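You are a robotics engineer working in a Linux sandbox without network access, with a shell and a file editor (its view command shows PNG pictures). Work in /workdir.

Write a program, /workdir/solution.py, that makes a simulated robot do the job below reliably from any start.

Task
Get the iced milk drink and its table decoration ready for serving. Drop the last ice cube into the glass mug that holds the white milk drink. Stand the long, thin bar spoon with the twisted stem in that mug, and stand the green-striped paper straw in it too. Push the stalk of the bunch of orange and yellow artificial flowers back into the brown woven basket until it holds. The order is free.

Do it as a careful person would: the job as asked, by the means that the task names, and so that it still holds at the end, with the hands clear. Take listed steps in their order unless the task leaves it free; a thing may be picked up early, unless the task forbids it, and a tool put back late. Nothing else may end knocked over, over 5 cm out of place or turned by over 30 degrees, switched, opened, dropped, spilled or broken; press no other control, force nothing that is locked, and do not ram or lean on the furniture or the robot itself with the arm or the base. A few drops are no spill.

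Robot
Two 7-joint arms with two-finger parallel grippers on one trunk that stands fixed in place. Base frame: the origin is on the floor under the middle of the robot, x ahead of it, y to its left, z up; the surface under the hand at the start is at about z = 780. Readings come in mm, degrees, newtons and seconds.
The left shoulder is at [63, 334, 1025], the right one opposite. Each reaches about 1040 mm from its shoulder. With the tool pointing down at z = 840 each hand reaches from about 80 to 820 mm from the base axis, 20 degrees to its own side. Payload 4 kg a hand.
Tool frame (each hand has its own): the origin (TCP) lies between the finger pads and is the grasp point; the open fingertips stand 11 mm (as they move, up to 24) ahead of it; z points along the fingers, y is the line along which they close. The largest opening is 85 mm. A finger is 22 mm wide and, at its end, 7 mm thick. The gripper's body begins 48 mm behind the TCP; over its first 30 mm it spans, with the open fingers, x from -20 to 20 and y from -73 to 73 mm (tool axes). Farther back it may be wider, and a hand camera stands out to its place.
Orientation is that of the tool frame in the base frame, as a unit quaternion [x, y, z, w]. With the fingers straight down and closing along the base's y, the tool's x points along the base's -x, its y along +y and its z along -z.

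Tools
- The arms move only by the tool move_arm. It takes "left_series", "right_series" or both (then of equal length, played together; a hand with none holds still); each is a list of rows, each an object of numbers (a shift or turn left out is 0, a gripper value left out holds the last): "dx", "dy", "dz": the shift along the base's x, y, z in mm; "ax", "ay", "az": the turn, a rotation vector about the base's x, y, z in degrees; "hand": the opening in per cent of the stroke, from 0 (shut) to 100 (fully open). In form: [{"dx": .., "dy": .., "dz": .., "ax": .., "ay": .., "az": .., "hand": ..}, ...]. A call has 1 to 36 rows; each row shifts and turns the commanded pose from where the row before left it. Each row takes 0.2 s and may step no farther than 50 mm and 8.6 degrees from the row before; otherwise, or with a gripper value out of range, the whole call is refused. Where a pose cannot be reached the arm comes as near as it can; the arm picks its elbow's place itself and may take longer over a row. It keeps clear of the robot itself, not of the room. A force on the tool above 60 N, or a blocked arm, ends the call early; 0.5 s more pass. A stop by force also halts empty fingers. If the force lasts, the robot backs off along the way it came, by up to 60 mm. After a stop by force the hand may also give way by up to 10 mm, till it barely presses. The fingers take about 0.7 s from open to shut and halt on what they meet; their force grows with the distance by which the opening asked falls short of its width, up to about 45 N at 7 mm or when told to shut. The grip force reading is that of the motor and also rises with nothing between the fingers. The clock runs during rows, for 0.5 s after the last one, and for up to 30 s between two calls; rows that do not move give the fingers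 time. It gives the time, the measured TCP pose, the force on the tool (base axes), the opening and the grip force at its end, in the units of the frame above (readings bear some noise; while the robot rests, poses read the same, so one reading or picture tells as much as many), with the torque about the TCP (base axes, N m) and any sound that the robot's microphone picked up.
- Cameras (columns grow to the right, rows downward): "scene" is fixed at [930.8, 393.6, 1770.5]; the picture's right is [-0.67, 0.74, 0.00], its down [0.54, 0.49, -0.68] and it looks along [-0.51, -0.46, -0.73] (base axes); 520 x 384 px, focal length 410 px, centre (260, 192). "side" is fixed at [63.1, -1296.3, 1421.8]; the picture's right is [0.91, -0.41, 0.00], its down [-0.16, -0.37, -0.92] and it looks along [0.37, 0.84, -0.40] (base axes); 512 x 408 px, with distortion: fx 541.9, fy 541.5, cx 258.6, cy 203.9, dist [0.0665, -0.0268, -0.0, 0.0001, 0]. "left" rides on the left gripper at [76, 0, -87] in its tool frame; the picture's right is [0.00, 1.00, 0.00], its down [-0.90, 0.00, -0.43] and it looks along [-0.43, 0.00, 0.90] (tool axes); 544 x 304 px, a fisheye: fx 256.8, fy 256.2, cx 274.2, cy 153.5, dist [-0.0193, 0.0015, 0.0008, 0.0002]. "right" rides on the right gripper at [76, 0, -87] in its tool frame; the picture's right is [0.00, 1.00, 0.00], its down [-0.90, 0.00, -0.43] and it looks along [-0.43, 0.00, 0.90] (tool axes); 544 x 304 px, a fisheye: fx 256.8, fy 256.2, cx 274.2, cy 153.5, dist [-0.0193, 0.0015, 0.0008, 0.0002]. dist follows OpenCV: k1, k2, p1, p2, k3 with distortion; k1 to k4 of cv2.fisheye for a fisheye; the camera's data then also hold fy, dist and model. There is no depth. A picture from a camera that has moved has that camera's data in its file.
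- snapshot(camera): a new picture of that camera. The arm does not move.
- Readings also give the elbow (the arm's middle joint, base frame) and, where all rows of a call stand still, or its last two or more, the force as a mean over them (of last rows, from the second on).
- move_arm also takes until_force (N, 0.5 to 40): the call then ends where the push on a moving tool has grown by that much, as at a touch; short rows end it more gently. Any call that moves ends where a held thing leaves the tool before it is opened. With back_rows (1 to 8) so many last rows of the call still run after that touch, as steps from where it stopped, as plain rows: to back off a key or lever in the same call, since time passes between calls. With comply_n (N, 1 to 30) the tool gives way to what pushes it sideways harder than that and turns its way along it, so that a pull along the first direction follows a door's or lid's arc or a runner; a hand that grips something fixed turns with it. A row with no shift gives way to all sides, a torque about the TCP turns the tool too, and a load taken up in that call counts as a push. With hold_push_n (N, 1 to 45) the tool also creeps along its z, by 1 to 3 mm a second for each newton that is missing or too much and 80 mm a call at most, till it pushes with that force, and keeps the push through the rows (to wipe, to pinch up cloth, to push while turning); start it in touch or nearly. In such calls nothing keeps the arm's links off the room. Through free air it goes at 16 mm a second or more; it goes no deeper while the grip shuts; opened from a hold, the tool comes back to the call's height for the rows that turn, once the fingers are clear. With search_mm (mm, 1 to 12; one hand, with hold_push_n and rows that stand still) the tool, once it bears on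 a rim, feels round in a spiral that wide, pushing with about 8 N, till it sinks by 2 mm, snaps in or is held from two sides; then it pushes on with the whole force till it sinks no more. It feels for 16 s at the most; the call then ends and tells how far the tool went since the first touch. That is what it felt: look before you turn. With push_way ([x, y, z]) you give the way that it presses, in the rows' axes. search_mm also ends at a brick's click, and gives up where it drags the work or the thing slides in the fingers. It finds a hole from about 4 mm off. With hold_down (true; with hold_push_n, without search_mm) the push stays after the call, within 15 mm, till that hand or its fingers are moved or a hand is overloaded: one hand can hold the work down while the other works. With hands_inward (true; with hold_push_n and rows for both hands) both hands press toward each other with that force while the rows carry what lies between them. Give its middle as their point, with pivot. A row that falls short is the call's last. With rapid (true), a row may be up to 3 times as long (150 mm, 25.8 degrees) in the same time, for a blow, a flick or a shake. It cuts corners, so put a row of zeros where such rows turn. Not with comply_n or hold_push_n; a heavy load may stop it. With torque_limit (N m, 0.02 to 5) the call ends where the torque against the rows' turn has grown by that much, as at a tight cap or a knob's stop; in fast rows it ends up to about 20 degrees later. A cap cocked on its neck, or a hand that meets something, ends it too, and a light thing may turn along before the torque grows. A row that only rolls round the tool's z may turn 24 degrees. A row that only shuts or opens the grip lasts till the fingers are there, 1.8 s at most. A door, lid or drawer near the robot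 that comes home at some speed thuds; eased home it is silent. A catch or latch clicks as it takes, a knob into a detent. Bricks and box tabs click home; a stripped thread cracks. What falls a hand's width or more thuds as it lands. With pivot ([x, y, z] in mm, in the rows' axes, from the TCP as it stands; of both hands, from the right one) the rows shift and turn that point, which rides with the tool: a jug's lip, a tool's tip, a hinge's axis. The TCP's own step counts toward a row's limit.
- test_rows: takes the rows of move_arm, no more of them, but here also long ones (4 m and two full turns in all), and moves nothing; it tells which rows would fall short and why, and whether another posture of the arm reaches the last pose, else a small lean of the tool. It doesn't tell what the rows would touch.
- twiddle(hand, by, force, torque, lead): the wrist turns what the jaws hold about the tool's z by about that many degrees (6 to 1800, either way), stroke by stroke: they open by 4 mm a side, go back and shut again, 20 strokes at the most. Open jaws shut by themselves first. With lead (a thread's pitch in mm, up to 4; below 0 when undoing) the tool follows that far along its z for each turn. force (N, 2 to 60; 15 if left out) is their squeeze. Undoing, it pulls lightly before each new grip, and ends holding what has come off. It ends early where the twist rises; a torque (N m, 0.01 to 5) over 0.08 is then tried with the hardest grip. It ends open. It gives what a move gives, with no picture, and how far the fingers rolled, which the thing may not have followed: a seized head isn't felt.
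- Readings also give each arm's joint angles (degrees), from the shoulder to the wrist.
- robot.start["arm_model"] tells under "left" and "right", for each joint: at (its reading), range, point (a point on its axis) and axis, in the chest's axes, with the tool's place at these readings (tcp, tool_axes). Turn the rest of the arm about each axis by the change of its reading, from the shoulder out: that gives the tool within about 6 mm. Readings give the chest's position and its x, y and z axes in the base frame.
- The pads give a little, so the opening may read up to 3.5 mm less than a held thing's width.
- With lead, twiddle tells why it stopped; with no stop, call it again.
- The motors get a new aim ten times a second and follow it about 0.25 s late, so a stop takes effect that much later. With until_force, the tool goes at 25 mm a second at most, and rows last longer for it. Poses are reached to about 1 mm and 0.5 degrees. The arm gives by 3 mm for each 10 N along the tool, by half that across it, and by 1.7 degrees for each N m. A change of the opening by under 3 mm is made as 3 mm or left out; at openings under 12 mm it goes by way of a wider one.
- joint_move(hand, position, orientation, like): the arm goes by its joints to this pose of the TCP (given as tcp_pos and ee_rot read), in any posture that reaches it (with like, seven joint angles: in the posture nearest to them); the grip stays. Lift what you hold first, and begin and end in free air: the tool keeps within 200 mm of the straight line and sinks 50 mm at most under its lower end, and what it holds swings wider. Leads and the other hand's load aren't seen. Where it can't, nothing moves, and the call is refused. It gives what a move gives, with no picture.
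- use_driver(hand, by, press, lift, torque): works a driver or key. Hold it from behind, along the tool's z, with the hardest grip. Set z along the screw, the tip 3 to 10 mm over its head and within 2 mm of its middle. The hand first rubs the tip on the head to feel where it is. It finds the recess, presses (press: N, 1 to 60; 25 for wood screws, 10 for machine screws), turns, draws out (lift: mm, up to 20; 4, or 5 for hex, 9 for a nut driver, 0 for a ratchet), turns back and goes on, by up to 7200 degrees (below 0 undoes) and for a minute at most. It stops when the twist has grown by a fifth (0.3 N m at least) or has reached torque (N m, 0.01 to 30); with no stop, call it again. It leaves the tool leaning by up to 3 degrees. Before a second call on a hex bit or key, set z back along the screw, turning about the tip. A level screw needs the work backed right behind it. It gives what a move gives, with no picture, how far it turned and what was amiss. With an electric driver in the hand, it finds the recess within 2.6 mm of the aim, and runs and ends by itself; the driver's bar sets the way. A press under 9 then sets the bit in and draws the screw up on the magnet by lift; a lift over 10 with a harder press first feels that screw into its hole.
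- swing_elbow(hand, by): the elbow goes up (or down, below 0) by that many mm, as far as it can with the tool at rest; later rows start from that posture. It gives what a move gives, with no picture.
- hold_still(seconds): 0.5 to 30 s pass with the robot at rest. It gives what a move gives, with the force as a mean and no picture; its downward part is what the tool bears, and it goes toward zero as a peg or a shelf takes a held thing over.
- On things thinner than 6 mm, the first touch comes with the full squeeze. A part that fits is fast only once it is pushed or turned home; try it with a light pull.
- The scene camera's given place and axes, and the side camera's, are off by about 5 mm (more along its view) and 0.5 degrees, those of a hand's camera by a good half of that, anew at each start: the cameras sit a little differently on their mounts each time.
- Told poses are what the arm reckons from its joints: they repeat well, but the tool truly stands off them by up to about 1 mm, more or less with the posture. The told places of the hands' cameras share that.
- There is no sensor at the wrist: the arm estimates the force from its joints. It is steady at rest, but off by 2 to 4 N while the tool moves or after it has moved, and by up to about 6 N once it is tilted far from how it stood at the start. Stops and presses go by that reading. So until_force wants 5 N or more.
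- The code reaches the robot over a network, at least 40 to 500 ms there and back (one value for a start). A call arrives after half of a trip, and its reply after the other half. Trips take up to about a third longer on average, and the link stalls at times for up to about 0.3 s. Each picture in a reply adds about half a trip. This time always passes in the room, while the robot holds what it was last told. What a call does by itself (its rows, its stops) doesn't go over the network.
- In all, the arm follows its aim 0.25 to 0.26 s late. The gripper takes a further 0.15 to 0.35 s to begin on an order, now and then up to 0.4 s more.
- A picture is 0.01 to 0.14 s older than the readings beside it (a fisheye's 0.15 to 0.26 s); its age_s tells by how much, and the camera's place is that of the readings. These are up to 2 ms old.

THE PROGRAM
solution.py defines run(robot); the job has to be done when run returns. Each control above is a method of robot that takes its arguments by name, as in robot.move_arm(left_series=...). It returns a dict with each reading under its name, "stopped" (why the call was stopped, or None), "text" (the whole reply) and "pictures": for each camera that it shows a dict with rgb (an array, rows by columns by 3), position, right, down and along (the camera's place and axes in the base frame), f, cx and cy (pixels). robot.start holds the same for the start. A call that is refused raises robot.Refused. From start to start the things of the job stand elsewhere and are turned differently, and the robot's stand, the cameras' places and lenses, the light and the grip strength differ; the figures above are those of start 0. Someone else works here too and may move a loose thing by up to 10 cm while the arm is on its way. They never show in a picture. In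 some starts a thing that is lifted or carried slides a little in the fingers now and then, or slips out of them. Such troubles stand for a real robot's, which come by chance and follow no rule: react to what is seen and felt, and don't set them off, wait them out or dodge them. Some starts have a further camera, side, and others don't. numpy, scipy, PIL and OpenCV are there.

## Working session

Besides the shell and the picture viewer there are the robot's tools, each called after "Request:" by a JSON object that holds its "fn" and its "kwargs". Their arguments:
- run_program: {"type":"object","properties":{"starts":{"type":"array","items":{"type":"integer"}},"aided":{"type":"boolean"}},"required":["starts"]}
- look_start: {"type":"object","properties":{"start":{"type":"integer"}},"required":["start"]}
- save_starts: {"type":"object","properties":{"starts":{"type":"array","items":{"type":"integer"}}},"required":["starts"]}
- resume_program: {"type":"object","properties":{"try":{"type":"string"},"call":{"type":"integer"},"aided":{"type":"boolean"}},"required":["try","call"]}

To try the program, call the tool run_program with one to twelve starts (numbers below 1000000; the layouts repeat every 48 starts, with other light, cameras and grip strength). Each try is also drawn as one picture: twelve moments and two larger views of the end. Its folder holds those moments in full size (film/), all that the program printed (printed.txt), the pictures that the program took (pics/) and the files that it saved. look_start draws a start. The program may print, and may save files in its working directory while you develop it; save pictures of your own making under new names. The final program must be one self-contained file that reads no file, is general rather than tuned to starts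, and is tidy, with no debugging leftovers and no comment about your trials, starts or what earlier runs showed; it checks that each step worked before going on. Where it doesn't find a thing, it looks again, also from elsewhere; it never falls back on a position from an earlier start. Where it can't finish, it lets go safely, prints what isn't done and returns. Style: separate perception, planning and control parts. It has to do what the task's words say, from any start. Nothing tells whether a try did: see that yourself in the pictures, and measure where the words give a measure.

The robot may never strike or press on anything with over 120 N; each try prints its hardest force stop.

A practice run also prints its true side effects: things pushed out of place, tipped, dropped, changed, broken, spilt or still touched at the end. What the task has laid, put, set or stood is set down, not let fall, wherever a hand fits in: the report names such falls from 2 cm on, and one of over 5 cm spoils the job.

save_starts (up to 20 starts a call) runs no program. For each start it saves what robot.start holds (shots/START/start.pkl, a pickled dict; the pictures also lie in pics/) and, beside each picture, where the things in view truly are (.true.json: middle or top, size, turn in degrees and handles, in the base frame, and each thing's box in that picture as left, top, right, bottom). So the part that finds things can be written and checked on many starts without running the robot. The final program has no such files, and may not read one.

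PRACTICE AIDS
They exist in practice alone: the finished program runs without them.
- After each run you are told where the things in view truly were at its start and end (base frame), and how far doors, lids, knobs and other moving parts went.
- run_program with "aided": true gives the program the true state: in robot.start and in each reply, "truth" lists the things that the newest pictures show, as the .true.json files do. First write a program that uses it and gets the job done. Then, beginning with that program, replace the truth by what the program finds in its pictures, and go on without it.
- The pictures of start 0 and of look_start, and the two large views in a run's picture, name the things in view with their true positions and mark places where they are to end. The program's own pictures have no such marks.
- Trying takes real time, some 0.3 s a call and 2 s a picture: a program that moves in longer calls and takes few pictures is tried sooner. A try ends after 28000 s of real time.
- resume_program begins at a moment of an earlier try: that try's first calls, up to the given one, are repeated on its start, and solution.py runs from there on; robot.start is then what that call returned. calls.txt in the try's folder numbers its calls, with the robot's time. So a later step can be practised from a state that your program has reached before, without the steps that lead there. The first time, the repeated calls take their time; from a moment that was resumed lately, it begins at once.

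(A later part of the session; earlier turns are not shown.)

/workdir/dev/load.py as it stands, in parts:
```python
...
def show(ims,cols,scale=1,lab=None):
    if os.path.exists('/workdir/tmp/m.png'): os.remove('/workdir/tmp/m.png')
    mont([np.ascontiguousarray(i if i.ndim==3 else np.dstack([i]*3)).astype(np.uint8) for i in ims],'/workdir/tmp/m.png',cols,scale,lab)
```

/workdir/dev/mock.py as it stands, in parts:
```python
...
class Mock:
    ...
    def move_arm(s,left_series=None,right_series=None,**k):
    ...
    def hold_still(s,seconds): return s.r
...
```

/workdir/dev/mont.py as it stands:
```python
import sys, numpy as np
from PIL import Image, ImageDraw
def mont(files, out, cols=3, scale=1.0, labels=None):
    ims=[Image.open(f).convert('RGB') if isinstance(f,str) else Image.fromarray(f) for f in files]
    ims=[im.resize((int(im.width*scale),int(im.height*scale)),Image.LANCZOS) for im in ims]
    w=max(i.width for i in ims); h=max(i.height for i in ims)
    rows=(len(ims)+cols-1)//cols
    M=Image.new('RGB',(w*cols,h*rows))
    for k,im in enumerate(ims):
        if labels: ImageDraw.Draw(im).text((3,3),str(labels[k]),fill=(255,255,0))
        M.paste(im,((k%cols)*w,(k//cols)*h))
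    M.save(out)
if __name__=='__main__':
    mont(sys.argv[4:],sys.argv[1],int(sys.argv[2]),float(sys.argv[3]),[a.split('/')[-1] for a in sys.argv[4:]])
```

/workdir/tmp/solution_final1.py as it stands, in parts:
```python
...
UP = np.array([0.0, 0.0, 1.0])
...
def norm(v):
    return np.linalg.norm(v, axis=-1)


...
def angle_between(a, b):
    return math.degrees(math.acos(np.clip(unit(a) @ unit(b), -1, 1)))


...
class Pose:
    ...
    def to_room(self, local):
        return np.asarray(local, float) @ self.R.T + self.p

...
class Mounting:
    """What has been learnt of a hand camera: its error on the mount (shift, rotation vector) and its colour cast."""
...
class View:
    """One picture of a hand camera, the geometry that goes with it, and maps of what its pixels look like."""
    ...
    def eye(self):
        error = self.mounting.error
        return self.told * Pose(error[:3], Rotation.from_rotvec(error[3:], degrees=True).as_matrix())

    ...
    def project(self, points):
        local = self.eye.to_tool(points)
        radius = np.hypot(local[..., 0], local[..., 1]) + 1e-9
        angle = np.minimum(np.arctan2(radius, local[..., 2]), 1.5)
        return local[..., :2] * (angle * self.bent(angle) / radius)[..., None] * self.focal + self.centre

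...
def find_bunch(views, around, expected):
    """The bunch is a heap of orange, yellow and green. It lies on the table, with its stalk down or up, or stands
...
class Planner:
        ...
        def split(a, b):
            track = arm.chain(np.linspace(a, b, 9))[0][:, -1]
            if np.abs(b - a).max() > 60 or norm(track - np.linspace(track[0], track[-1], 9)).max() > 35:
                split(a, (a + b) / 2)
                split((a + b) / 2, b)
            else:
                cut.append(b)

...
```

Request:
{"fn": "run_program", "kwargs": {"starts": [148,149,150,151,152,153,154,155,156,157]}}

```text
start 148: the program ran to its end; ended at 535 s after 279 calls; force stops 0; side effects: none; picture: runs/065_start148/film.png
truly, at the start (base frame, mm): ice cube middle [822.0, -274.0, 796.0], turned 143.0 degrees; glass mug middle [375.0, 53.0, 846.0], turned -80.0 degrees; bar spoon middle [443.0, -215.0, 784.0], turned 0.0 degrees; glass mug top [371.0, 76.0, 791.0], turned -80.0 degrees; paper straw middle [449.0, -339.0, 783.0], turned -110.0 degrees; woven flower basket middle [867.0, -129.0, 826.0], turned -173.0 degrees; artificial flower bunch middle [478.0, 304.0, 836.0], turned -138.0 degrees
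truly, at the end (base frame, mm): ice cube middle [367.0, 95.0, 835.0], turned -174.0 degrees; glass mug middle [375.0, 53.0, 846.0], turned -80.0 degrees; bar spoon middle [364.0, 116.0, 916.0], turned -79.0 degrees; glass mug top [371.0, 76.0, 791.0], turned -80.0 degrees; paper straw middle [353.0, 91.0, 880.0], turned -78.0 degrees; woven flower basket middle [868.0, -131.0, 826.0], turned -167.0 degrees
truly, parts that move: golden syrup bottle flip lid turns from 0 (shut) to 150 (open) degrees: -0 at the start, -0 to -0 on the way, -0 at the end; dial turns from 0 (shut) to 355 (open) degrees: 0 at the start, 0 to 0 on the way, 0 at the end; kitchen scale tare button slides from 0 (shut) to 2 (open) mm: -0 at the start, -0 to -0 on the way, -0 at the end
straw: the straw is stopped above the mug's bottom
The drink and its decoration are ready.

start 149: the program ran to its end; ended at 656 s after 335 calls; force stops 0; side effects: none; picture: runs/065_start149/film.png
truly, at the start (base frame, mm): ice cube middle [772.0, -374.0, 796.0], turned 143.0 degrees; glass mug middle [428.0, -18.0, 846.0], turned 1.0 degrees; bar spoon middle [360.0, -497.0, 784.0], turned -88.0 degrees; glass mug top [404.0, -18.0, 791.0], turned 1.0 degrees; paper straw middle [301.0, -191.0, 783.0], turned -83.0 degrees; woven flower basket middle [597.0, -241.0, 826.0], turned -39.0 degrees; artificial flower bunch middle [428.0, 204.0, 836.0], turned -138.0 degrees; clear plastic tub middle [650.0, 0.0, 812.0], turned -88.0 degrees; coconut jelly middle [649.0, 0.0, 790.0]; spoon middle [620.0, -420.0, 789.0], turned -4.0 degrees
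truly, at the end (base frame, mm): ice cube middle [391.0, -5.0, 835.0], turned 115.0 degrees; glass mug middle [428.0, -18.0, 846.0], turned 1.0 degrees; bar spoon middle [411.0, 22.0, 916.0], turned -99.0 degrees; glass mug top [404.0, -18.0, 791.0], turned 1.0 degrees; paper straw middle [421.0, -3.0, 880.0], turned -100.0 degrees; woven flower basket middle [579.0, -230.0, 826.0], turned -46.0 degrees; artificial flower bunch middle [563.0, -230.0, 877.0], turned -119.0 degrees
truly, parts that move: golden syrup bottle flip lid turns from 0 (shut) to 150 (open) degrees: -0 at the start, -0 to -0 on the way, -0 at the end; dial turns from 0 (shut) to 355 (open) degrees: 0 at the start, 0 to 0 on the way, 0 at the end; kitchen scale tare button slides from 0 (shut) to 2 (open) mm: -0 at the start, -0 to -0 on the way, -0 at the end
bunch: the stalk does not slide down the hole
The drink and its decoration are ready.

start 150: the program ran to its end; ended at 550 s after 273 calls; force stops 0; side effects: none; picture: runs/065_start150/film.png
truly, at the start (base frame, mm): ice cube middle [822.0, -274.0, 796.0], turned 143.0 degrees; glass mug middle [378.0, 41.0, 846.0], turned -157.0 degrees; bar spoon middle [381.0, -379.0, 784.0], turned -54.0 degrees; glass mug top [400.0, 50.0, 791.0], turned -157.0 degrees; paper straw middle [496.0, -140.0, 783.0], turned 118.0 degrees; woven flower basket middle [865.0, -102.0, 826.0], turned 176.0 degrees; artificial flower bunch middle [478.0, 304.0, 836.0], turned -138.0 degrees; clear plastic tub middle [700.0, 100.0, 812.0], turned -88.0 degrees; coconut jelly middle [699.0, 100.0, 790.0]
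truly, at the end (base frame, mm): ice cube middle [388.0, 67.0, 835.0], turned 127.0 degrees; glass mug middle [378.0, 41.0, 846.0], turned -157.0 degrees; bar spoon middle [395.0, 90.0, 916.0], turned -85.0 degrees; glass mug top [400.0, 50.0, 791.0], turned -157.0 degrees; paper straw middle [412.0, 70.0, 880.0], turned -80.0 degrees; woven flower basket middle [864.0, -100.0, 826.0], turned 176.0 degrees
truly, parts that move: golden syrup bottle flip lid turns from 0 (shut) to 150 (open) degrees: -0 at the start, -0 to -0 on the way, -0 at the end; dial turns from 0 (shut) to 355 (open) degrees: 0 at the start, 0 to 0 on the way, 0 at the end
The drink and its decoration are ready.

start 151: the program ran to its end; ended at 531 s after 260 calls; force stops 1, the hardest at 60 N; side effects: none; picture: runs/065_start151/film.png
truly, at the start (base frame, mm): ice cube middle [772.0, -324.0, 796.0], turned 143.0 degrees; glass mug middle [371.0, 46.0, 846.0], turned 30.0 degrees; bar spoon middle [307.0, -358.0, 784.0], turned 72.0 degrees; glass mug top [350.0, 34.0, 791.0], turned 30.0 degrees; paper straw middle [364.0, -150.0, 783.0], turned -15.0 degrees; woven flower basket middle [582.0, -221.0, 826.0], turned -166.0 degrees; artificial flower bunch middle [428.0, 254.0, 836.0], turned -138.0 degrees
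truly, at the end (base frame, mm): ice cube middle [350.0, 58.0, 834.0], turned 176.0 degrees; glass mug middle [371.0, 46.0, 846.0], turned 30.0 degrees; bar spoon middle [345.0, 74.0, 917.0], turned -81.0 degrees; glass mug top [350.0, 34.0, 791.0], turned 30.0 degrees; paper straw middle [352.0, 62.0, 902.0], turned -85.0 degrees; woven flower basket middle [581.0, -221.0, 826.0], turned -164.0 degrees; dial middle [590.0, -640.0, 828.0], turned to 0.0 degrees (shut 0.0, open 355.0); artificial flower bunch middle [566.0, -226.0, 877.0], turned -103.0 degrees
truly, parts that move: dial turns from 0 (shut) to 355 (open) degrees: 0 at the start, 0 to 0 on the way, 0 at the end; golden syrup bottle flip lid turns from 0 (shut) to 150 (open) degrees: -0 at the start, -0 to -0 on the way, -0 at the end; kitchen scale tare button slides from 0 (shut) to 2 (open) mm: -0 at the start, -0 to -0 on the way, -0 at the end
The drink and its decoration are ready.

start 152: the program ran to its end; ended at 577 s after 306 calls; force stops 0; side effects: none; picture: runs/065_start152/film.png
truly, at the start (base frame, mm): ice cube middle [772.0, -324.0, 796.0], turned 143.0 degrees; glass mug middle [333.0, -4.0, 846.0], turned 93.0 degrees; bar spoon middle [376.0, -302.0, 784.0], turned 43.0 degrees; glass mug top [334.0, -28.0, 791.0], turned 93.0 degrees; paper straw middle [481.0, -146.0, 783.0], turned -163.0 degrees; woven flower basket middle [657.0, -208.0, 826.0], turned 86.0 degrees; artificial flower bunch middle [428.0, 254.0, 836.0], turned -138.0 degrees; clear plastic tub middle [650.0, 50.0, 812.0], turned -88.0 degrees; coconut jelly middle [649.0, 50.0, 790.0]
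truly, at the end (base frame, mm): ice cube middle [316.0, -22.0, 835.0], turned 134.0 degrees; glass mug middle [333.0, -5.0, 846.0], turned 93.0 degrees; bar spoon middle [326.0, 11.0, 917.0], turned -77.0 degrees; glass mug top [334.0, -28.0, 791.0], turned 93.0 degrees; paper straw middle [348.0, -8.0, 881.0], turned 98.0 degrees; woven flower basket middle [659.0, -213.0, 826.0], turned 87.0 degrees; dial middle [590.0, -640.0, 828.0], turned to 0.0 degrees (shut 0.0, open 355.0)
truly, parts that move: dial turns from 0 (shut) to 355 (open) degrees: 0 at the start, 0 to 0 on the way, 0 at the end; golden syrup bottle flip lid turns from 0 (shut) to 150 (open) degrees: -0 at the start, -0 to -0 on the way, -0 at the end; kitchen scale tare button slides from 0 (shut) to 2 (open) mm: -0 at the start, -0 to -0 on the way, -0 at the end
spoon: the fingers stand at 0 mm and do not hold the spoon
The drink and its decoration are ready.

start 153: the program ran to its end; ended at 653 s after 304 calls; force stops 0; side effects: none; picture: runs/065_start153/film.png
truly, at the start (base frame, mm): ice cube middle [872.0, -274.0, 796.0], turned 143.0 degrees; glass mug middle [465.0, 50.0, 846.0], turned -50.0 degrees; bar spoon middle [437.0, -293.0, 784.0], turned -97.0 degrees; glass mug top [450.0, 68.0, 791.0], turned -50.0 degrees; paper straw middle [590.0, -85.0, 783.0], turned 77.0 degrees; woven flower basket middle [939.0, -119.0, 826.0], turned -139.0 degrees; artificial flower bunch middle [528.0, 304.0, 836.0], turned -138.0 degrees; clear plastic tub middle [750.0, 100.0, 812.0], turned -88.0 degrees; coconut jelly middle [749.0, 100.0, 790.0]
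truly, at the end (base frame, mm): ice cube middle [438.0, 83.0, 835.0], turned -156.0 degrees; glass mug middle [465.0, 50.0, 846.0], turned -50.0 degrees; bar spoon middle [450.0, 108.0, 917.0], turned -90.0 degrees; glass mug top [450.0, 68.0, 791.0], turned -50.0 degrees; paper straw middle [462.0, 89.0, 880.0], turned -78.0 degrees; woven flower basket middle [938.0, -120.0, 826.0], turned -137.0 degrees
truly, parts that move: golden syrup bottle flip lid turns from 0 (shut) to 150 (open) degrees: -0 at the start, -0 to -0 on the way, -0 at the end; dial turns from 0 (shut) to 355 (open) degrees: 0 at the start, 0 to 0 on the way, 0 at the end; kitchen scale tare button slides from 0 (shut) to 2 (open) mm: -0 at the start, -0 to -0 on the way, -0 at the end
ice: the ice has been moved
The drink and its decoration are ready.

start 154: the program ran to its end; ended at 482 s after 264 calls; force stops 0; side effects: none; picture: runs/065_start154/film.png
truly, at the start (base frame, mm): ice cube middle [872.0, -325.0, 796.0], turned 143.0 degrees; glass mug middle [437.0, -73.0, 846.0], turned -142.0 degrees; bar spoon middle [426.0, -318.0, 784.0], turned -69.0 degrees; glass mug top [456.0, -58.0, 791.0], turned -142.0 degrees; paper straw middle [571.0, -227.0, 783.0], turned -106.0 degrees; woven flower basket middle [798.0, -163.0, 826.0], turned -14.0 degrees; artificial flower bunch middle [528.0, 254.0, 836.0], turned -138.0 degrees
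truly, at the end (base frame, mm): ice cube middle [440.0, -48.0, 835.0], turned 167.0 degrees; glass mug middle [437.0, -73.0, 846.0], turned -142.0 degrees; bar spoon middle [463.0, -18.0, 916.0], turned -99.0 degrees; glass mug top [456.0, -58.0, 791.0], turned -142.0 degrees; paper straw middle [475.0, -44.0, 880.0], turned -101.0 degrees; woven flower basket middle [798.0, -160.0, 826.0], turned -16.0 degrees
truly, parts that move: golden syrup bottle flip lid turns from 0 (shut) to 150 (open) degrees: -0 at the start, -0 to -0 on the way, -0 at the end; dial turns from 0 (shut) to 355 (open) degrees: 0 at the start, 0 to 0 on the way, 0 at the end; kitchen scale tare button slides from 0 (shut) to 2 (open) mm: -0 at the start, -0 to -0 on the way, -0 at the end
The drink and its decoration are ready.

start 155: the program ran to its end; ended at 664 s after 306 calls; force stops 0; side effects: none; picture: runs/065_start155/film.png
truly, at the start (base frame, mm): ice cube middle [822.0, -274.0, 796.0], turned 143.0 degrees; glass mug middle [389.0, 177.0, 846.0], turned 5.0 degrees; bar spoon middle [339.0, -130.0, 784.0], turned 73.0 degrees; glass mug top [365.0, 175.0, 791.0], turned 5.0 degrees; paper straw middle [525.0, -195.0, 783.0], turned 77.0 degrees; woven flower basket middle [842.0, -125.0, 826.0], turned -179.0 degrees; artificial flower bunch middle [478.0, 304.0, 836.0], turned -138.0 degrees
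truly, at the end (base frame, mm): ice cube middle [350.0, 190.0, 835.0], turned 135.0 degrees; glass mug middle [389.0, 177.0, 846.0], turned 5.0 degrees; bar spoon middle [353.0, 214.0, 916.0], turned -75.0 degrees; glass mug top [365.0, 175.0, 791.0], turned 5.0 degrees; paper straw middle [369.0, 196.0, 879.0], turned 113.0 degrees; woven flower basket middle [848.0, -127.0, 826.0], turned -178.0 degrees
truly, parts that move: golden syrup bottle flip lid turns from 0 (shut) to 150 (open) degrees: -0 at the start, -0 to -0 on the way, -0 at the end; dial turns from 0 (shut) to 355 (open) degrees: 0 at the start, 0 to 0 on the way, 0 at the end
bunch: the bunch has slipped out of the left hand
spoon: the fingers stand at 0 mm and do not hold the spoon
The drink and its decoration are ready.

start 156: the program ran to its end; ended at 549 s after 256 calls; force stops 0; side effects: none; picture: runs/065_start156/film.png
truly, at the start (base frame, mm): ice cube middle [772.0, -324.0, 796.0], turned 143.0 degrees; glass mug middle [379.0, 24.0, 846.0], turned -47.0 degrees; bar spoon middle [282.0, -324.0, 784.0], turned 84.0 degrees; glass mug top [363.0, 41.0, 791.0], turned -47.0 degrees; paper straw middle [501.0, -254.0, 783.0], turned -40.0 degrees; woven flower basket middle [695.0, -193.0, 826.0], turned -94.0 degrees; artificial flower bunch middle [428.0, 254.0, 836.0], turned -138.0 degrees; clear plastic tub middle [650.0, 50.0, 812.0], turned -88.0 degrees
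truly, at the end (base frame, mm): ice cube middle [346.0, 46.0, 835.0], turned 146.0 degrees; glass mug middle [379.0, 24.0, 846.0], turned -47.0 degrees; bar spoon middle [361.0, 81.0, 917.0], turned -85.0 degrees; glass mug top [363.0, 41.0, 791.0], turned -47.0 degrees; paper straw middle [380.0, 59.0, 881.0], turned -89.0 degrees; woven flower basket middle [695.0, -196.0, 826.0], turned -93.0 degrees; dial middle [590.0, -640.0, 828.0], turned to 0.0 degrees (shut 0.0, open 355.0)
truly, parts that move: dial turns from 0 (shut) to 355 (open) degrees: 0 at the start, 0 to 0 on the way, 0 at the end; golden syrup bottle flip lid turns from 0 (shut) to 150 (open) degrees: -0 at the start, -0 to -0 on the way, -0 at the end; kitchen scale tare button slides from 0 (shut) to 2 (open) mm: -0 at the start, -0 to -0 on the way, -0 at the end
The drink and its decoration are ready.

start 157: the program ran to its end; ended at 470 s after 245 calls; force stops 0; side effects: none; picture: runs/065_start157/film.png
truly, at the start (base frame, mm): ice cube middle [822.0, -324.0, 796.0], turned 143.0 degrees; glass mug middle [507.0, 111.0, 846.0], turned -47.0 degrees; bar spoon middle [398.0, -320.0, 784.0], turned 112.0 degrees; glass mug top [491.0, 128.0, 791.0], turned -47.0 degrees; paper straw middle [505.0, -308.0, 783.0], turned -105.0 degrees; woven flower basket middle [763.0, -166.0, 826.0], turned 78.0 degrees; artificial flower bunch middle [423.0, 249.0, 825.0], turned -123.0 degrees
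truly, at the end (base frame, mm): ice cube middle [474.0, 131.0, 835.0], turned 131.0 degrees; glass mug middle [507.0, 111.0, 846.0], turned -47.0 degrees; bar spoon middle [493.0, 168.0, 917.0], turned -89.0 degrees; glass mug top [491.0, 128.0, 791.0], turned -47.0 degrees; paper straw middle [509.0, 145.0, 881.0], turned -92.0 degrees; woven flower basket middle [763.0, -171.0, 826.0], turned 79.0 degrees
truly, parts that move: golden syrup bottle flip lid turns from 0 (shut) to 150 (open) degrees: -0 at the start, -0 to -0 on the way, -0 at the end; dial turns from 0 (shut) to 355 (open) degrees: 0 at the start, 0 to 0 on the way, 0 at the end; kitchen scale tare button slides from 0 (shut) to 2 (open) mm: -0 at the start, -0 to -0 on the way, -0 at the end
The drink and its decoration are ready.
```

```bash
cd /workdir; cmp solution.py tmp/solution_final1.py && echo same; ls runs | tail -12; ls runs/065_start151 runs/065_start151/film; ls runs/065_start151/pics | tail -30
```

```text
same
064_start146
064_start147
065_start148
065_start149
065_start150
065_start151
065_start152
065_start153
065_start154
065_start155
065_start156
065_start157
runs/065_start151:
calls.txt
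film
film.png
pics
printed.txt
solution.py

runs/065_start151/film:
00_0s.png
01_28s.png
02_49s.png
03_79s.png
04_132s.png
05_165s.png
06_194s.png
07_241s.png
08_298s.png
09_371s.png
10_435s.png
11_531s.png
174_right.json
174_right.png
182_right.json
182_right.png
187_right.json
187_right.png
192_right.json
192_right.png
204_left.json
204_left.png
209_left.json
209_left.png
222_left.json
222_left.png
225_left.json
225_left.png
235_right.json
235_right.png
240_right.json
240_right.png
270_right.json
270_right.png
279_left.json
279_left.png
283_left.json
283_left.png
295_left.json
295_left.png
298_left.json
298_left.png
```

View /workdir/runs/065_start151/film.png

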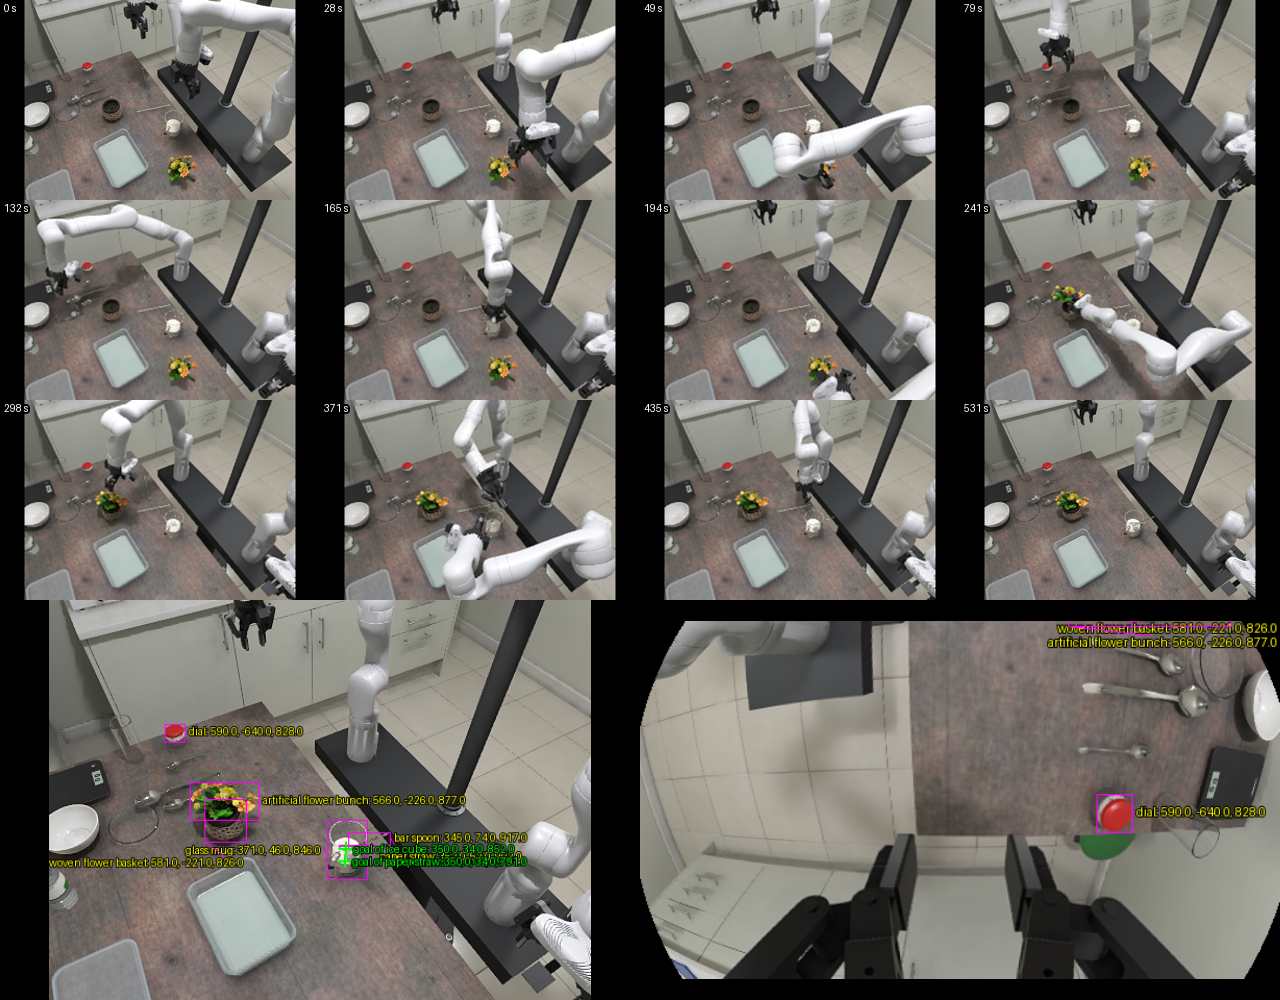

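```bash
cd /workdir; cat > tmp/t.py <<'EOF'
exec(open('/workdir/dev/load.py').read())
import json
from PIL import Image
def pics(d):
    out=[]
    for f in sorted(glob.glob(d+'/pics/*.json')):
        if 'true' in f or not ('left' in f or 'right' in f): continue
        j=json.load(open(f)); j['rgb']=np.array(Image.open(f[:-5]+'.png').convert('RGB')); j['name']=os.path.basename(f)[:-5]; out.append(j)
    return out
if __name__=='__main__':
    P=pics('/workdir/runs/065_start151'); print({k:v for k,v in P[-1].items() if k!='rgb'})
    ims=[]; lab=[]
    for j in P[-8:]:
        v=View(j,Pose(np.zeros(3)),85,Mounting())
        c=v.project(np.array([350,44,890.])).astype(int); x=np.clip(c[0]-80,0,544-160); y=np.clip(c[1]-80,0,304-160)
        ims.append(v.rgb[y:y+160,x:x+160]); lab.append(j['name'])
    show(ims,4,2.4,lab)
EOF
python3 tmp/t.py; tail -60 runs/065_start151/calls.txt | tr '\n' ';'
```

```text
{'position': [278.1, -53.6, 1221.8], 'right': [-0.7821, 0.6232, 0.0003], 'down': [0.5855, 0.7345, 0.3429], 'along': [0.2136, 0.2683, -0.9394], 'f': 256.8, 'cx': 274.2, 'cy': 153.5, 'fy': 256.2, 'dist': [-0.0193, 0.0015, 0.0008, 0.0002], 'model': 'fisheye', 'age_s': 0.189, 'name': '298_left'}
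200 433.3 s move_arm;201 434.6 s hold_still;202 434.8 s snapshot;203 436.4 s move_arm;204 439.3 s move_arm;205 440.9 s move_arm;206 442.2 s hold_still;207 443.5 s move_arm;208 444.9 s move_arm;209 446.1 s hold_still;210 447.4 s move_arm;211 448.8 s move_arm;212 450.0 s hold_still;213 451.3 s move_arm;214 452.6 s move_arm;215 454.0 s hold_still;216 455.4 s move_arm;217 456.7 s move_arm;218 458.0 s hold_still;219 459.1 s move_arm;220 460.5 s move_arm;221 461.7 s hold_still;222 463.0 s move_arm;223 464.4 s move_arm;224 465.6 s hold_still;225 466.8 s hold_still;226 468.0 s hold_still;227 469.3 s hold_still;228 470.5 s hold_still;229 471.7 s hold_still;230 473.0 s hold_still;231 473.3 s snapshot;232 477.5 s move_arm;233 480.9 s joint_move;234 483.3 s joint_move;235 484.3 s move_arm;236 486.7 s joint_move;237 488.8 s joint_move;238 490.1 s hold_still;239 490.3 s snapshot;240 491.9 s move_arm;241 497.1 s move_arm;242 498.3 s hold_still;243 498.6 s snapshot;244 502.2 s move_arm;245 503.5 s move_arm;246 505.3 s move_arm;247 508.0 s move_arm;248 510.3 s joint_move;249 511.9 s joint_move;250 513.7 s joint_move;251 514.6 s move_arm;252 517.1 s joint_move;253 518.5 s hold_still;254 518.8 s snapshot;255 521.6 s joint_move;256 522.8 s hold_still;257 523.1 s snapshot;258 528.6 s joint_move;259 531.2 s joint_move;
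```

View /workdir/tmp/m.png

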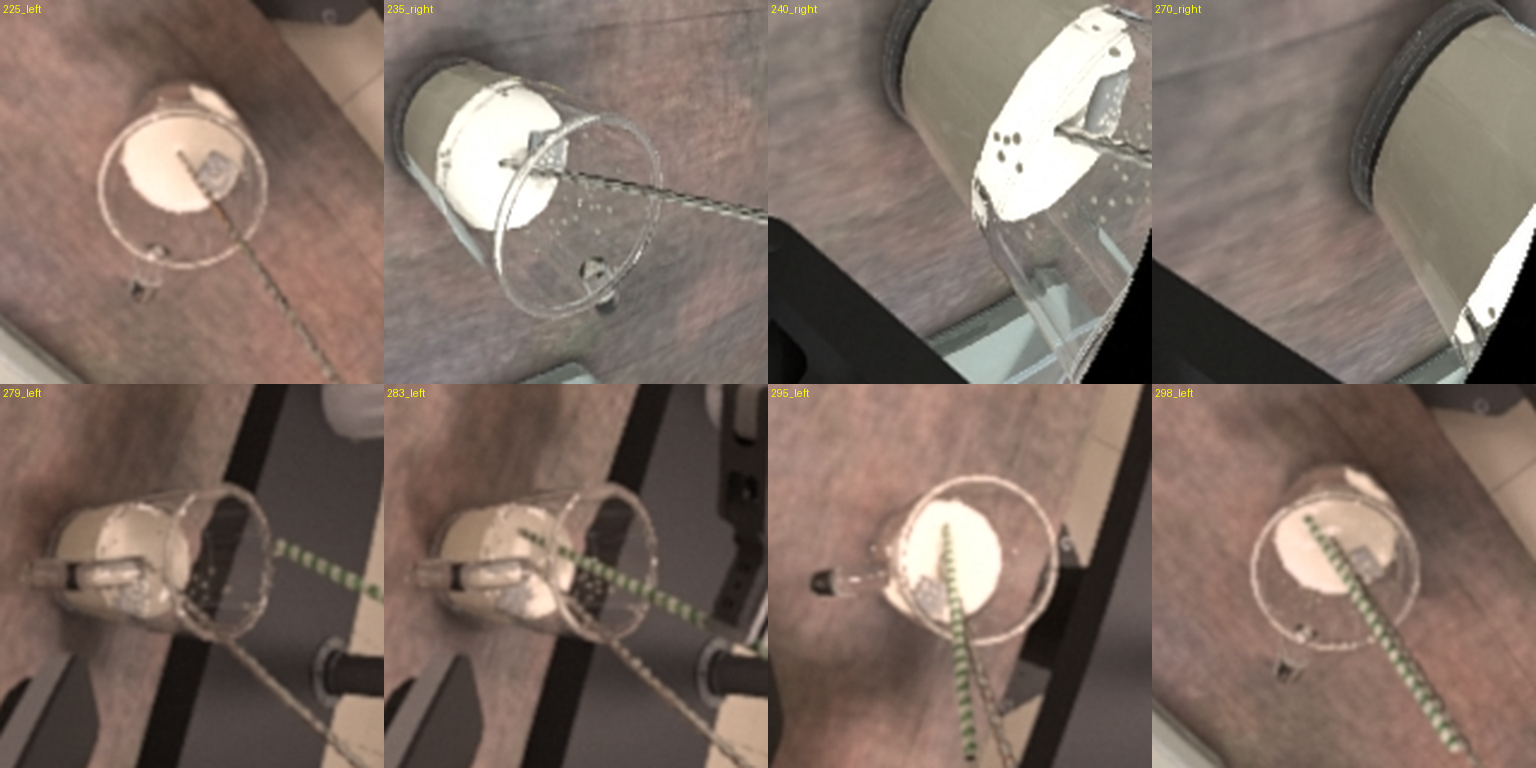

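```bash
cd /workdir; grep -nE "^[0-9]+ 56[5-9]" runs/064_start146/calls.txt; cat > tmp/exp.py <<'EOF'
import numpy as np, math
from scipy.spatial.transform import Rotation
def heading(a,e): a,e=math.radians(a),math.radians(e); return np.array([math.cos(a)*math.cos(e),math.sin(a)*math.cos(e),math.sin(e)])
M={}
def look(robot,tag):
    r=robot.snapshot(camera='left'); T={}
    for x in r['truth']: T[x['name']+('' if 'centre' in x else '_top')]=x
    if 'glass mug_top' in T: M['m']=np.array([*T['glass mug_top']['top'][:2],791.])
    m=M['m']; s=tag
    for n,L,d in(('paper straw',197,2),('bar spoon',290,9)):
        t=T.get(n)
        if not t: continue
        c=np.array(t['centre'])-m; lo,hi=t['foot_top_z']; e=math.degrees(math.asin(min(1,(hi-lo-d)/L))); az=t['yaw'] if abs(t['yaw']-90)<90 else t['yaw']+180
        h=heading(az,e)*L/2
        s+=f" | {n[-5:]} foot {np.round(c-h).astype(int)} lo {lo-790} top {np.round(c+h).astype(int)} az {az:.0f} lean {90-e:.0f}"
    if 'ice cube' in T: s+=f" ice {np.round(np.array(T['ice cube']['centre'])-m).astype(int)}"
    print(s)
def state(r):
    R=Rotation.from_quat(r['right_ee_rot']).as_matrix()
    print('tcp',np.round(np.array(r['right_tcp_pos'])-M['m']),'y',R[:,1].round(2),'z',R[:,2].round(2),'w',r['right_width'],r['right_grip_force'],r['right_wrist_force'],r.get('stopped'))
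    return R
def grip(robot,w): return robot.move_arm(right_series=[{'hand':100*w/85}])
EOF
(cat tmp/exp.py; cat <<'EOF'
def run(robot):
    look(robot,'bottom'); R=state(robot.start)
    r=grip(robot,40); look(robot,'open40'); state(r)
    robot.hold_still(seconds=2); look(robot,'later')
    b=-R[:,2]*15
    for i in range(3):
        r=robot.move_arm(right_series=[dict(dx=b[0],dy=b[1],dz=b[2])]*(1 if i<2 else 3)); look(robot,'back')
EOF
) > solution.py
```

```text
312:312 567.3 s move_arm
313:313 568.5 s hold_still
314:314 568.7 s snapshot
```

Request:
{"fn": "resume_program", "kwargs": {"try": "065_start151", "call": 244, "aided": true}}

```text
start 151: the program ran to its end; ended at 512 s after 11 calls; force stops 1, the hardest at 60 N; side effects: none; picture: runs/066_start151/film.png
truly, at the start (base frame, mm): ice cube middle [772.0, -324.0, 796.0], turned 143.0 degrees; glass mug middle [371.0, 46.0, 846.0], turned 30.0 degrees; bar spoon middle [307.0, -358.0, 784.0], turned 72.0 degrees; glass mug top [350.0, 34.0, 791.0], turned 30.0 degrees; paper straw middle [364.0, -150.0, 783.0], turned -15.0 degrees; woven flower basket middle [582.0, -221.0, 826.0], turned -166.0 degrees; artificial flower bunch middle [428.0, 254.0, 836.0], turned -138.0 degrees
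truly, at the end (base frame, mm): ice cube middle [343.0, 53.0, 835.0], turned 117.0 degrees; glass mug middle [371.0, 46.0, 846.0], turned 30.0 degrees; bar spoon middle [339.0, 73.0, 916.0], turned -76.0 degrees; glass mug top [350.0, 34.0, 791.0], turned 30.0 degrees; paper straw middle [350.0, 52.0, 881.0], turned -55.0 degrees; woven flower basket middle [581.0, -221.0, 826.0], turned -164.0 degrees; artificial flower bunch middle [566.0, -226.0, 877.0], turned -103.0 degrees; clear plastic tub middle [650.0, 50.0, 812.0], turned -88.0 degrees; coconut jelly middle [649.0, 50.0, 790.0]
truly, parts that move: dial turns from 0 (shut) to 355 (open) degrees: 0 at the start, 0 to 0 on the way, 0 at the end; golden syrup bottle flip lid turns from 0 (shut) to 150 (open) degrees: -0 at the start, -0 to -0 on the way, -0 at the end
bottom | straw foot [ 24 -11   4] lo 4.0 top [ 12  49 190] az 101 lean 18 | spoon foot [  7 -33   0] lo -3.0 top [-29 111 250] az 104 lean 31 ice [-7 19 44]
tcp [ 15.  20. 164.] y [ 0.99  0.17 -0.  ] z [-0.16  0.93 -0.32] w 5.6 0.6 [-2.8, 0.0, -0.2] None
open40 | straw foot [ 24 -16   0] lo 0.0 top [-24  52 180] az 125 lean 25 | spoon foot [  7 -33   0] lo -3.0 top [-29 111 250] az 104 lean 31 ice [-7 19 44]
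tcp [ 15.  20. 164.] y [0.99 0.17 0.  ] z [-0.16  0.93 -0.32] w 40.0 0.1 [-2.8, 0.0, -0.2] None
later | straw foot [ 24 -16   0] lo 0.0 top [-24  52 180] az 125 lean 25 | spoon foot [  7 -33   0] lo -3.0 top [-29 111 250] az 104 lean 31 ice [-7 19 44]
back | straw foot [ 24 -16   0] lo 0.0 top [-24  52 180] az 125 lean 25 | spoon foot [  7 -33   0] lo -3.0 top [-29 111 250] az 104 lean 31 ice [-7 19 44]
back | straw foot [ 24 -16   0] lo 0.0 top [-24  52 180] az 125 lean 25 | spoon foot [  7 -33   0] lo -3.0 top [-29 111 250] az 104 lean 31 ice [-7 19 44]
back | straw foot [ 24 -16   0] lo 0.0 top [-24  52 180] az 125 lean 25 | spoon foot [  7 -33   0] lo -3.0 top [-29 111 250] az 104 lean 31 ice [-7 19 44]
```

```bash
cd /workdir; (cat tmp/exp.py; cat <<'EOF'
def run(robot):
    r=grip(robot,40); look(robot,'open40'); R=state(r)
    robot.hold_still(seconds=2); look(robot,'later')
    b=-R[:,2]*15
    for i in range(3):
        r=robot.move_arm(right_series=[dict(dx=b[0],dy=b[1],dz=b[2])]*(1 if i<2 else 3)); look(robot,'back')
EOF
) > solution.py
```

```text
(no output)
```

Request:
{"fn": "resume_program", "kwargs": {"try": "065_start151", "call": 244, "aided": true}}

```text
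start 151: the program ran to its end; ended at 511 s after 10 calls; force stops 1, the hardest at 60 N; side effects: none; picture: runs/067_start151/film.png
truly, at the start (base frame, mm): ice cube middle [772.0, -324.0, 796.0], turned 143.0 degrees; glass mug middle [371.0, 46.0, 846.0], turned 30.0 degrees; bar spoon middle [307.0, -358.0, 784.0], turned 72.0 degrees; glass mug top [350.0, 34.0, 791.0], turned 30.0 degrees; paper straw middle [364.0, -150.0, 783.0], turned -15.0 degrees; woven flower basket middle [582.0, -221.0, 826.0], turned -166.0 degrees; artificial flower bunch middle [428.0, 254.0, 836.0], turned -138.0 degrees
truly, at the end (base frame, mm): ice cube middle [343.0, 53.0, 835.0], turned 117.0 degrees; glass mug middle [371.0, 46.0, 846.0], turned 30.0 degrees; bar spoon middle [339.0, 73.0, 916.0], turned -76.0 degrees; glass mug top [350.0, 34.0, 791.0], turned 30.0 degrees; paper straw middle [354.0, 55.0, 880.0], turned -61.0 degrees; woven flower basket middle [581.0, -221.0, 826.0], turned -164.0 degrees; artificial flower bunch middle [566.0, -226.0, 877.0], turned -103.0 degrees; clear plastic tub middle [650.0, 50.0, 812.0], turned -88.0 degrees; coconut jelly middle [649.0, 50.0, 790.0]
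truly, parts that move: dial turns from 0 (shut) to 355 (open) degrees: 0 at the start, 0 to 0 on the way, 0 at the end; golden syrup bottle flip lid turns from 0 (shut) to 150 (open) degrees: -0 at the start, -0 to -0 on the way, -0 at the end
open40 | straw foot [ 24 -16   0] lo 0.0 top [-16  58 178] az 119 lean 25 | spoon foot [  7 -33   0] lo -3.0 top [-29 111 250] az 104 lean 31 ice [-7 19 44]
tcp [ 15.  20. 164.] y [ 0.99  0.17 -0.  ] z [-0.16  0.93 -0.32] w 40.0 0.0 [-2.8, 0.0, -0.2] None
later | straw foot [ 24 -16   0] lo 0.0 top [-16  58 178] az 119 lean 25 | spoon foot [  7 -33   0] lo -3.0 top [-29 111 250] az 104 lean 31 ice [-7 19 44]
back | straw foot [ 24 -16   0] lo 0.0 top [-16  58 178] az 119 lean 25 | spoon foot [  7 -33   0] lo -3.0 top [-29 111 250] az 104 lean 31 ice [-7 19 44]
back | straw foot [ 24 -16   0] lo 0.0 top [-16  58 178] az 119 lean 25 | spoon foot [  7 -33   0] lo -3.0 top [-29 111 250] az 104 lean 31 ice [-7 19 44]
back | straw foot [ 24 -16   0] lo 0.0 top [-16  58 178] az 119 lean 25 | spoon foot [  7 -33   0] lo -3.0 top [-29 111 250] az 104 lean 31 ice [-7 19 44]
```

```bash
cd /workdir; cp tmp/solution_final1.py solution.py; cmp solution.py runs/065_start148/solution.py && echo restored; cat > tmp/t2.py <<'EOF'
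import sys; sys.argv=sys.argv[:2]
src=open('/workdir/tmp/t.py').read().split("if __name__")[0]; exec(src)
E={148:((371,76),(868,-131)),149:((404,-18),(579,-230)),150:((400,50),(864,-100)),151:((350,34),(581,-221)),152:((334,-28),(659,-213)),153:((450,68),(938,-120)),154:((456,-58),(798,-160)),155:((365,175),(848,-127)),156:((363,41),(695,-196)),157:((491,128),(763,-171))}
ims=[];lab=[]
for s,(m,b) in E.items():
    d=f'/workdir/runs/065_start{s}'; P=pics(d)
    last=np.array(Image.open(sorted(glob.glob(d+'/film/*.png'))[-1]).convert('RGB'))
    sc=json.load(open(sorted(glob.glob(d+'/pics/*scene.json'))[0])) if glob.glob(d+'/pics/*scene.json') else json.load(open('/workdir/start0/pics/000_scene.json'))
    q=np.array([*b,860.])-sc['position']; k=last.shape[1]/520
    c=(np.array([q@sc['right'],q@sc['down']])/(q@sc['along'])*sc['f']+[sc['cx'],sc['cy']])*k; c=c.astype(int); x=max(0,c[0]-50); y=max(0,c[1]-50)
    ims.append(cv2.resize(last[y:y+100,x:x+100],(200,200),interpolation=cv2.INTER_CUBIC)); lab.append(f'{s} basket')
    v=View(P[-1],Pose(np.zeros(3)),85,Mounting()); c=v.project(np.array([*m,900.])+[0,20,0]).astype(int); x=np.clip(c[0]-100,0,544-200); y=np.clip(c[1]-100,0,304-200)
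    ims.append(v.rgb[y:y+200,x:x+200]); lab.append(f'{s} mug')
    # the bunch's height from the program's own last views of it
    V=[View(j,Pose(np.zeros(3)),85,Mounting()) for j in P]
    W=[v for v in V if angle_between(v.eye.z,np.array([*b,900.])-v.eye.p)<8 and 240<norm(np.array([*b,900.])-v.eye.p)<320][-2:]
    for v in W: v.clear=np.ones(v.rgb.shape[:2],np.float32)
    p=find_bunch(W,np.array([*b,900.]),None) if len(W)==2 else None
    print(s,len(W),p and (np.round(p.to_room(FC)),round(angle_between(p.z,UP),1),np.round(p.p[:2]-b)))
show(ims,6,1.25,lab)
EOF
python3 tmp/t2.py
```

```text
restored
148 2 (array([ 857., -138.,  878.]), 4.5, array([-2.,  9.]))
149 2 (array([ 565., -228.,  881.]), 4.9, array([-2.,  8.]))
150 2 (array([ 850., -103.,  879.]), 4.1, array([-4., 10.]))
151 2 (array([ 563., -222.,  881.]), 3.9, array([-6.,  8.]))
152 2 (array([ 647., -217.,  876.]), 4.7, array([ 1., 10.]))
153 2 (array([ 924., -125.,  880.]), 4.7, array([-4., 10.]))
154 2 (array([ 778., -169.,  881.]), 3.2, array([-10.,  -3.]))
155 2 (array([ 835., -138.,  881.]), 4.4, array([-9.,  8.]))
156 2 (array([ 684., -200.,  878.]), 4.1, array([-1.,  9.]))
157 2 (array([ 751., -179.,  877.]), 4.5, array([-4.,  6.]))
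```

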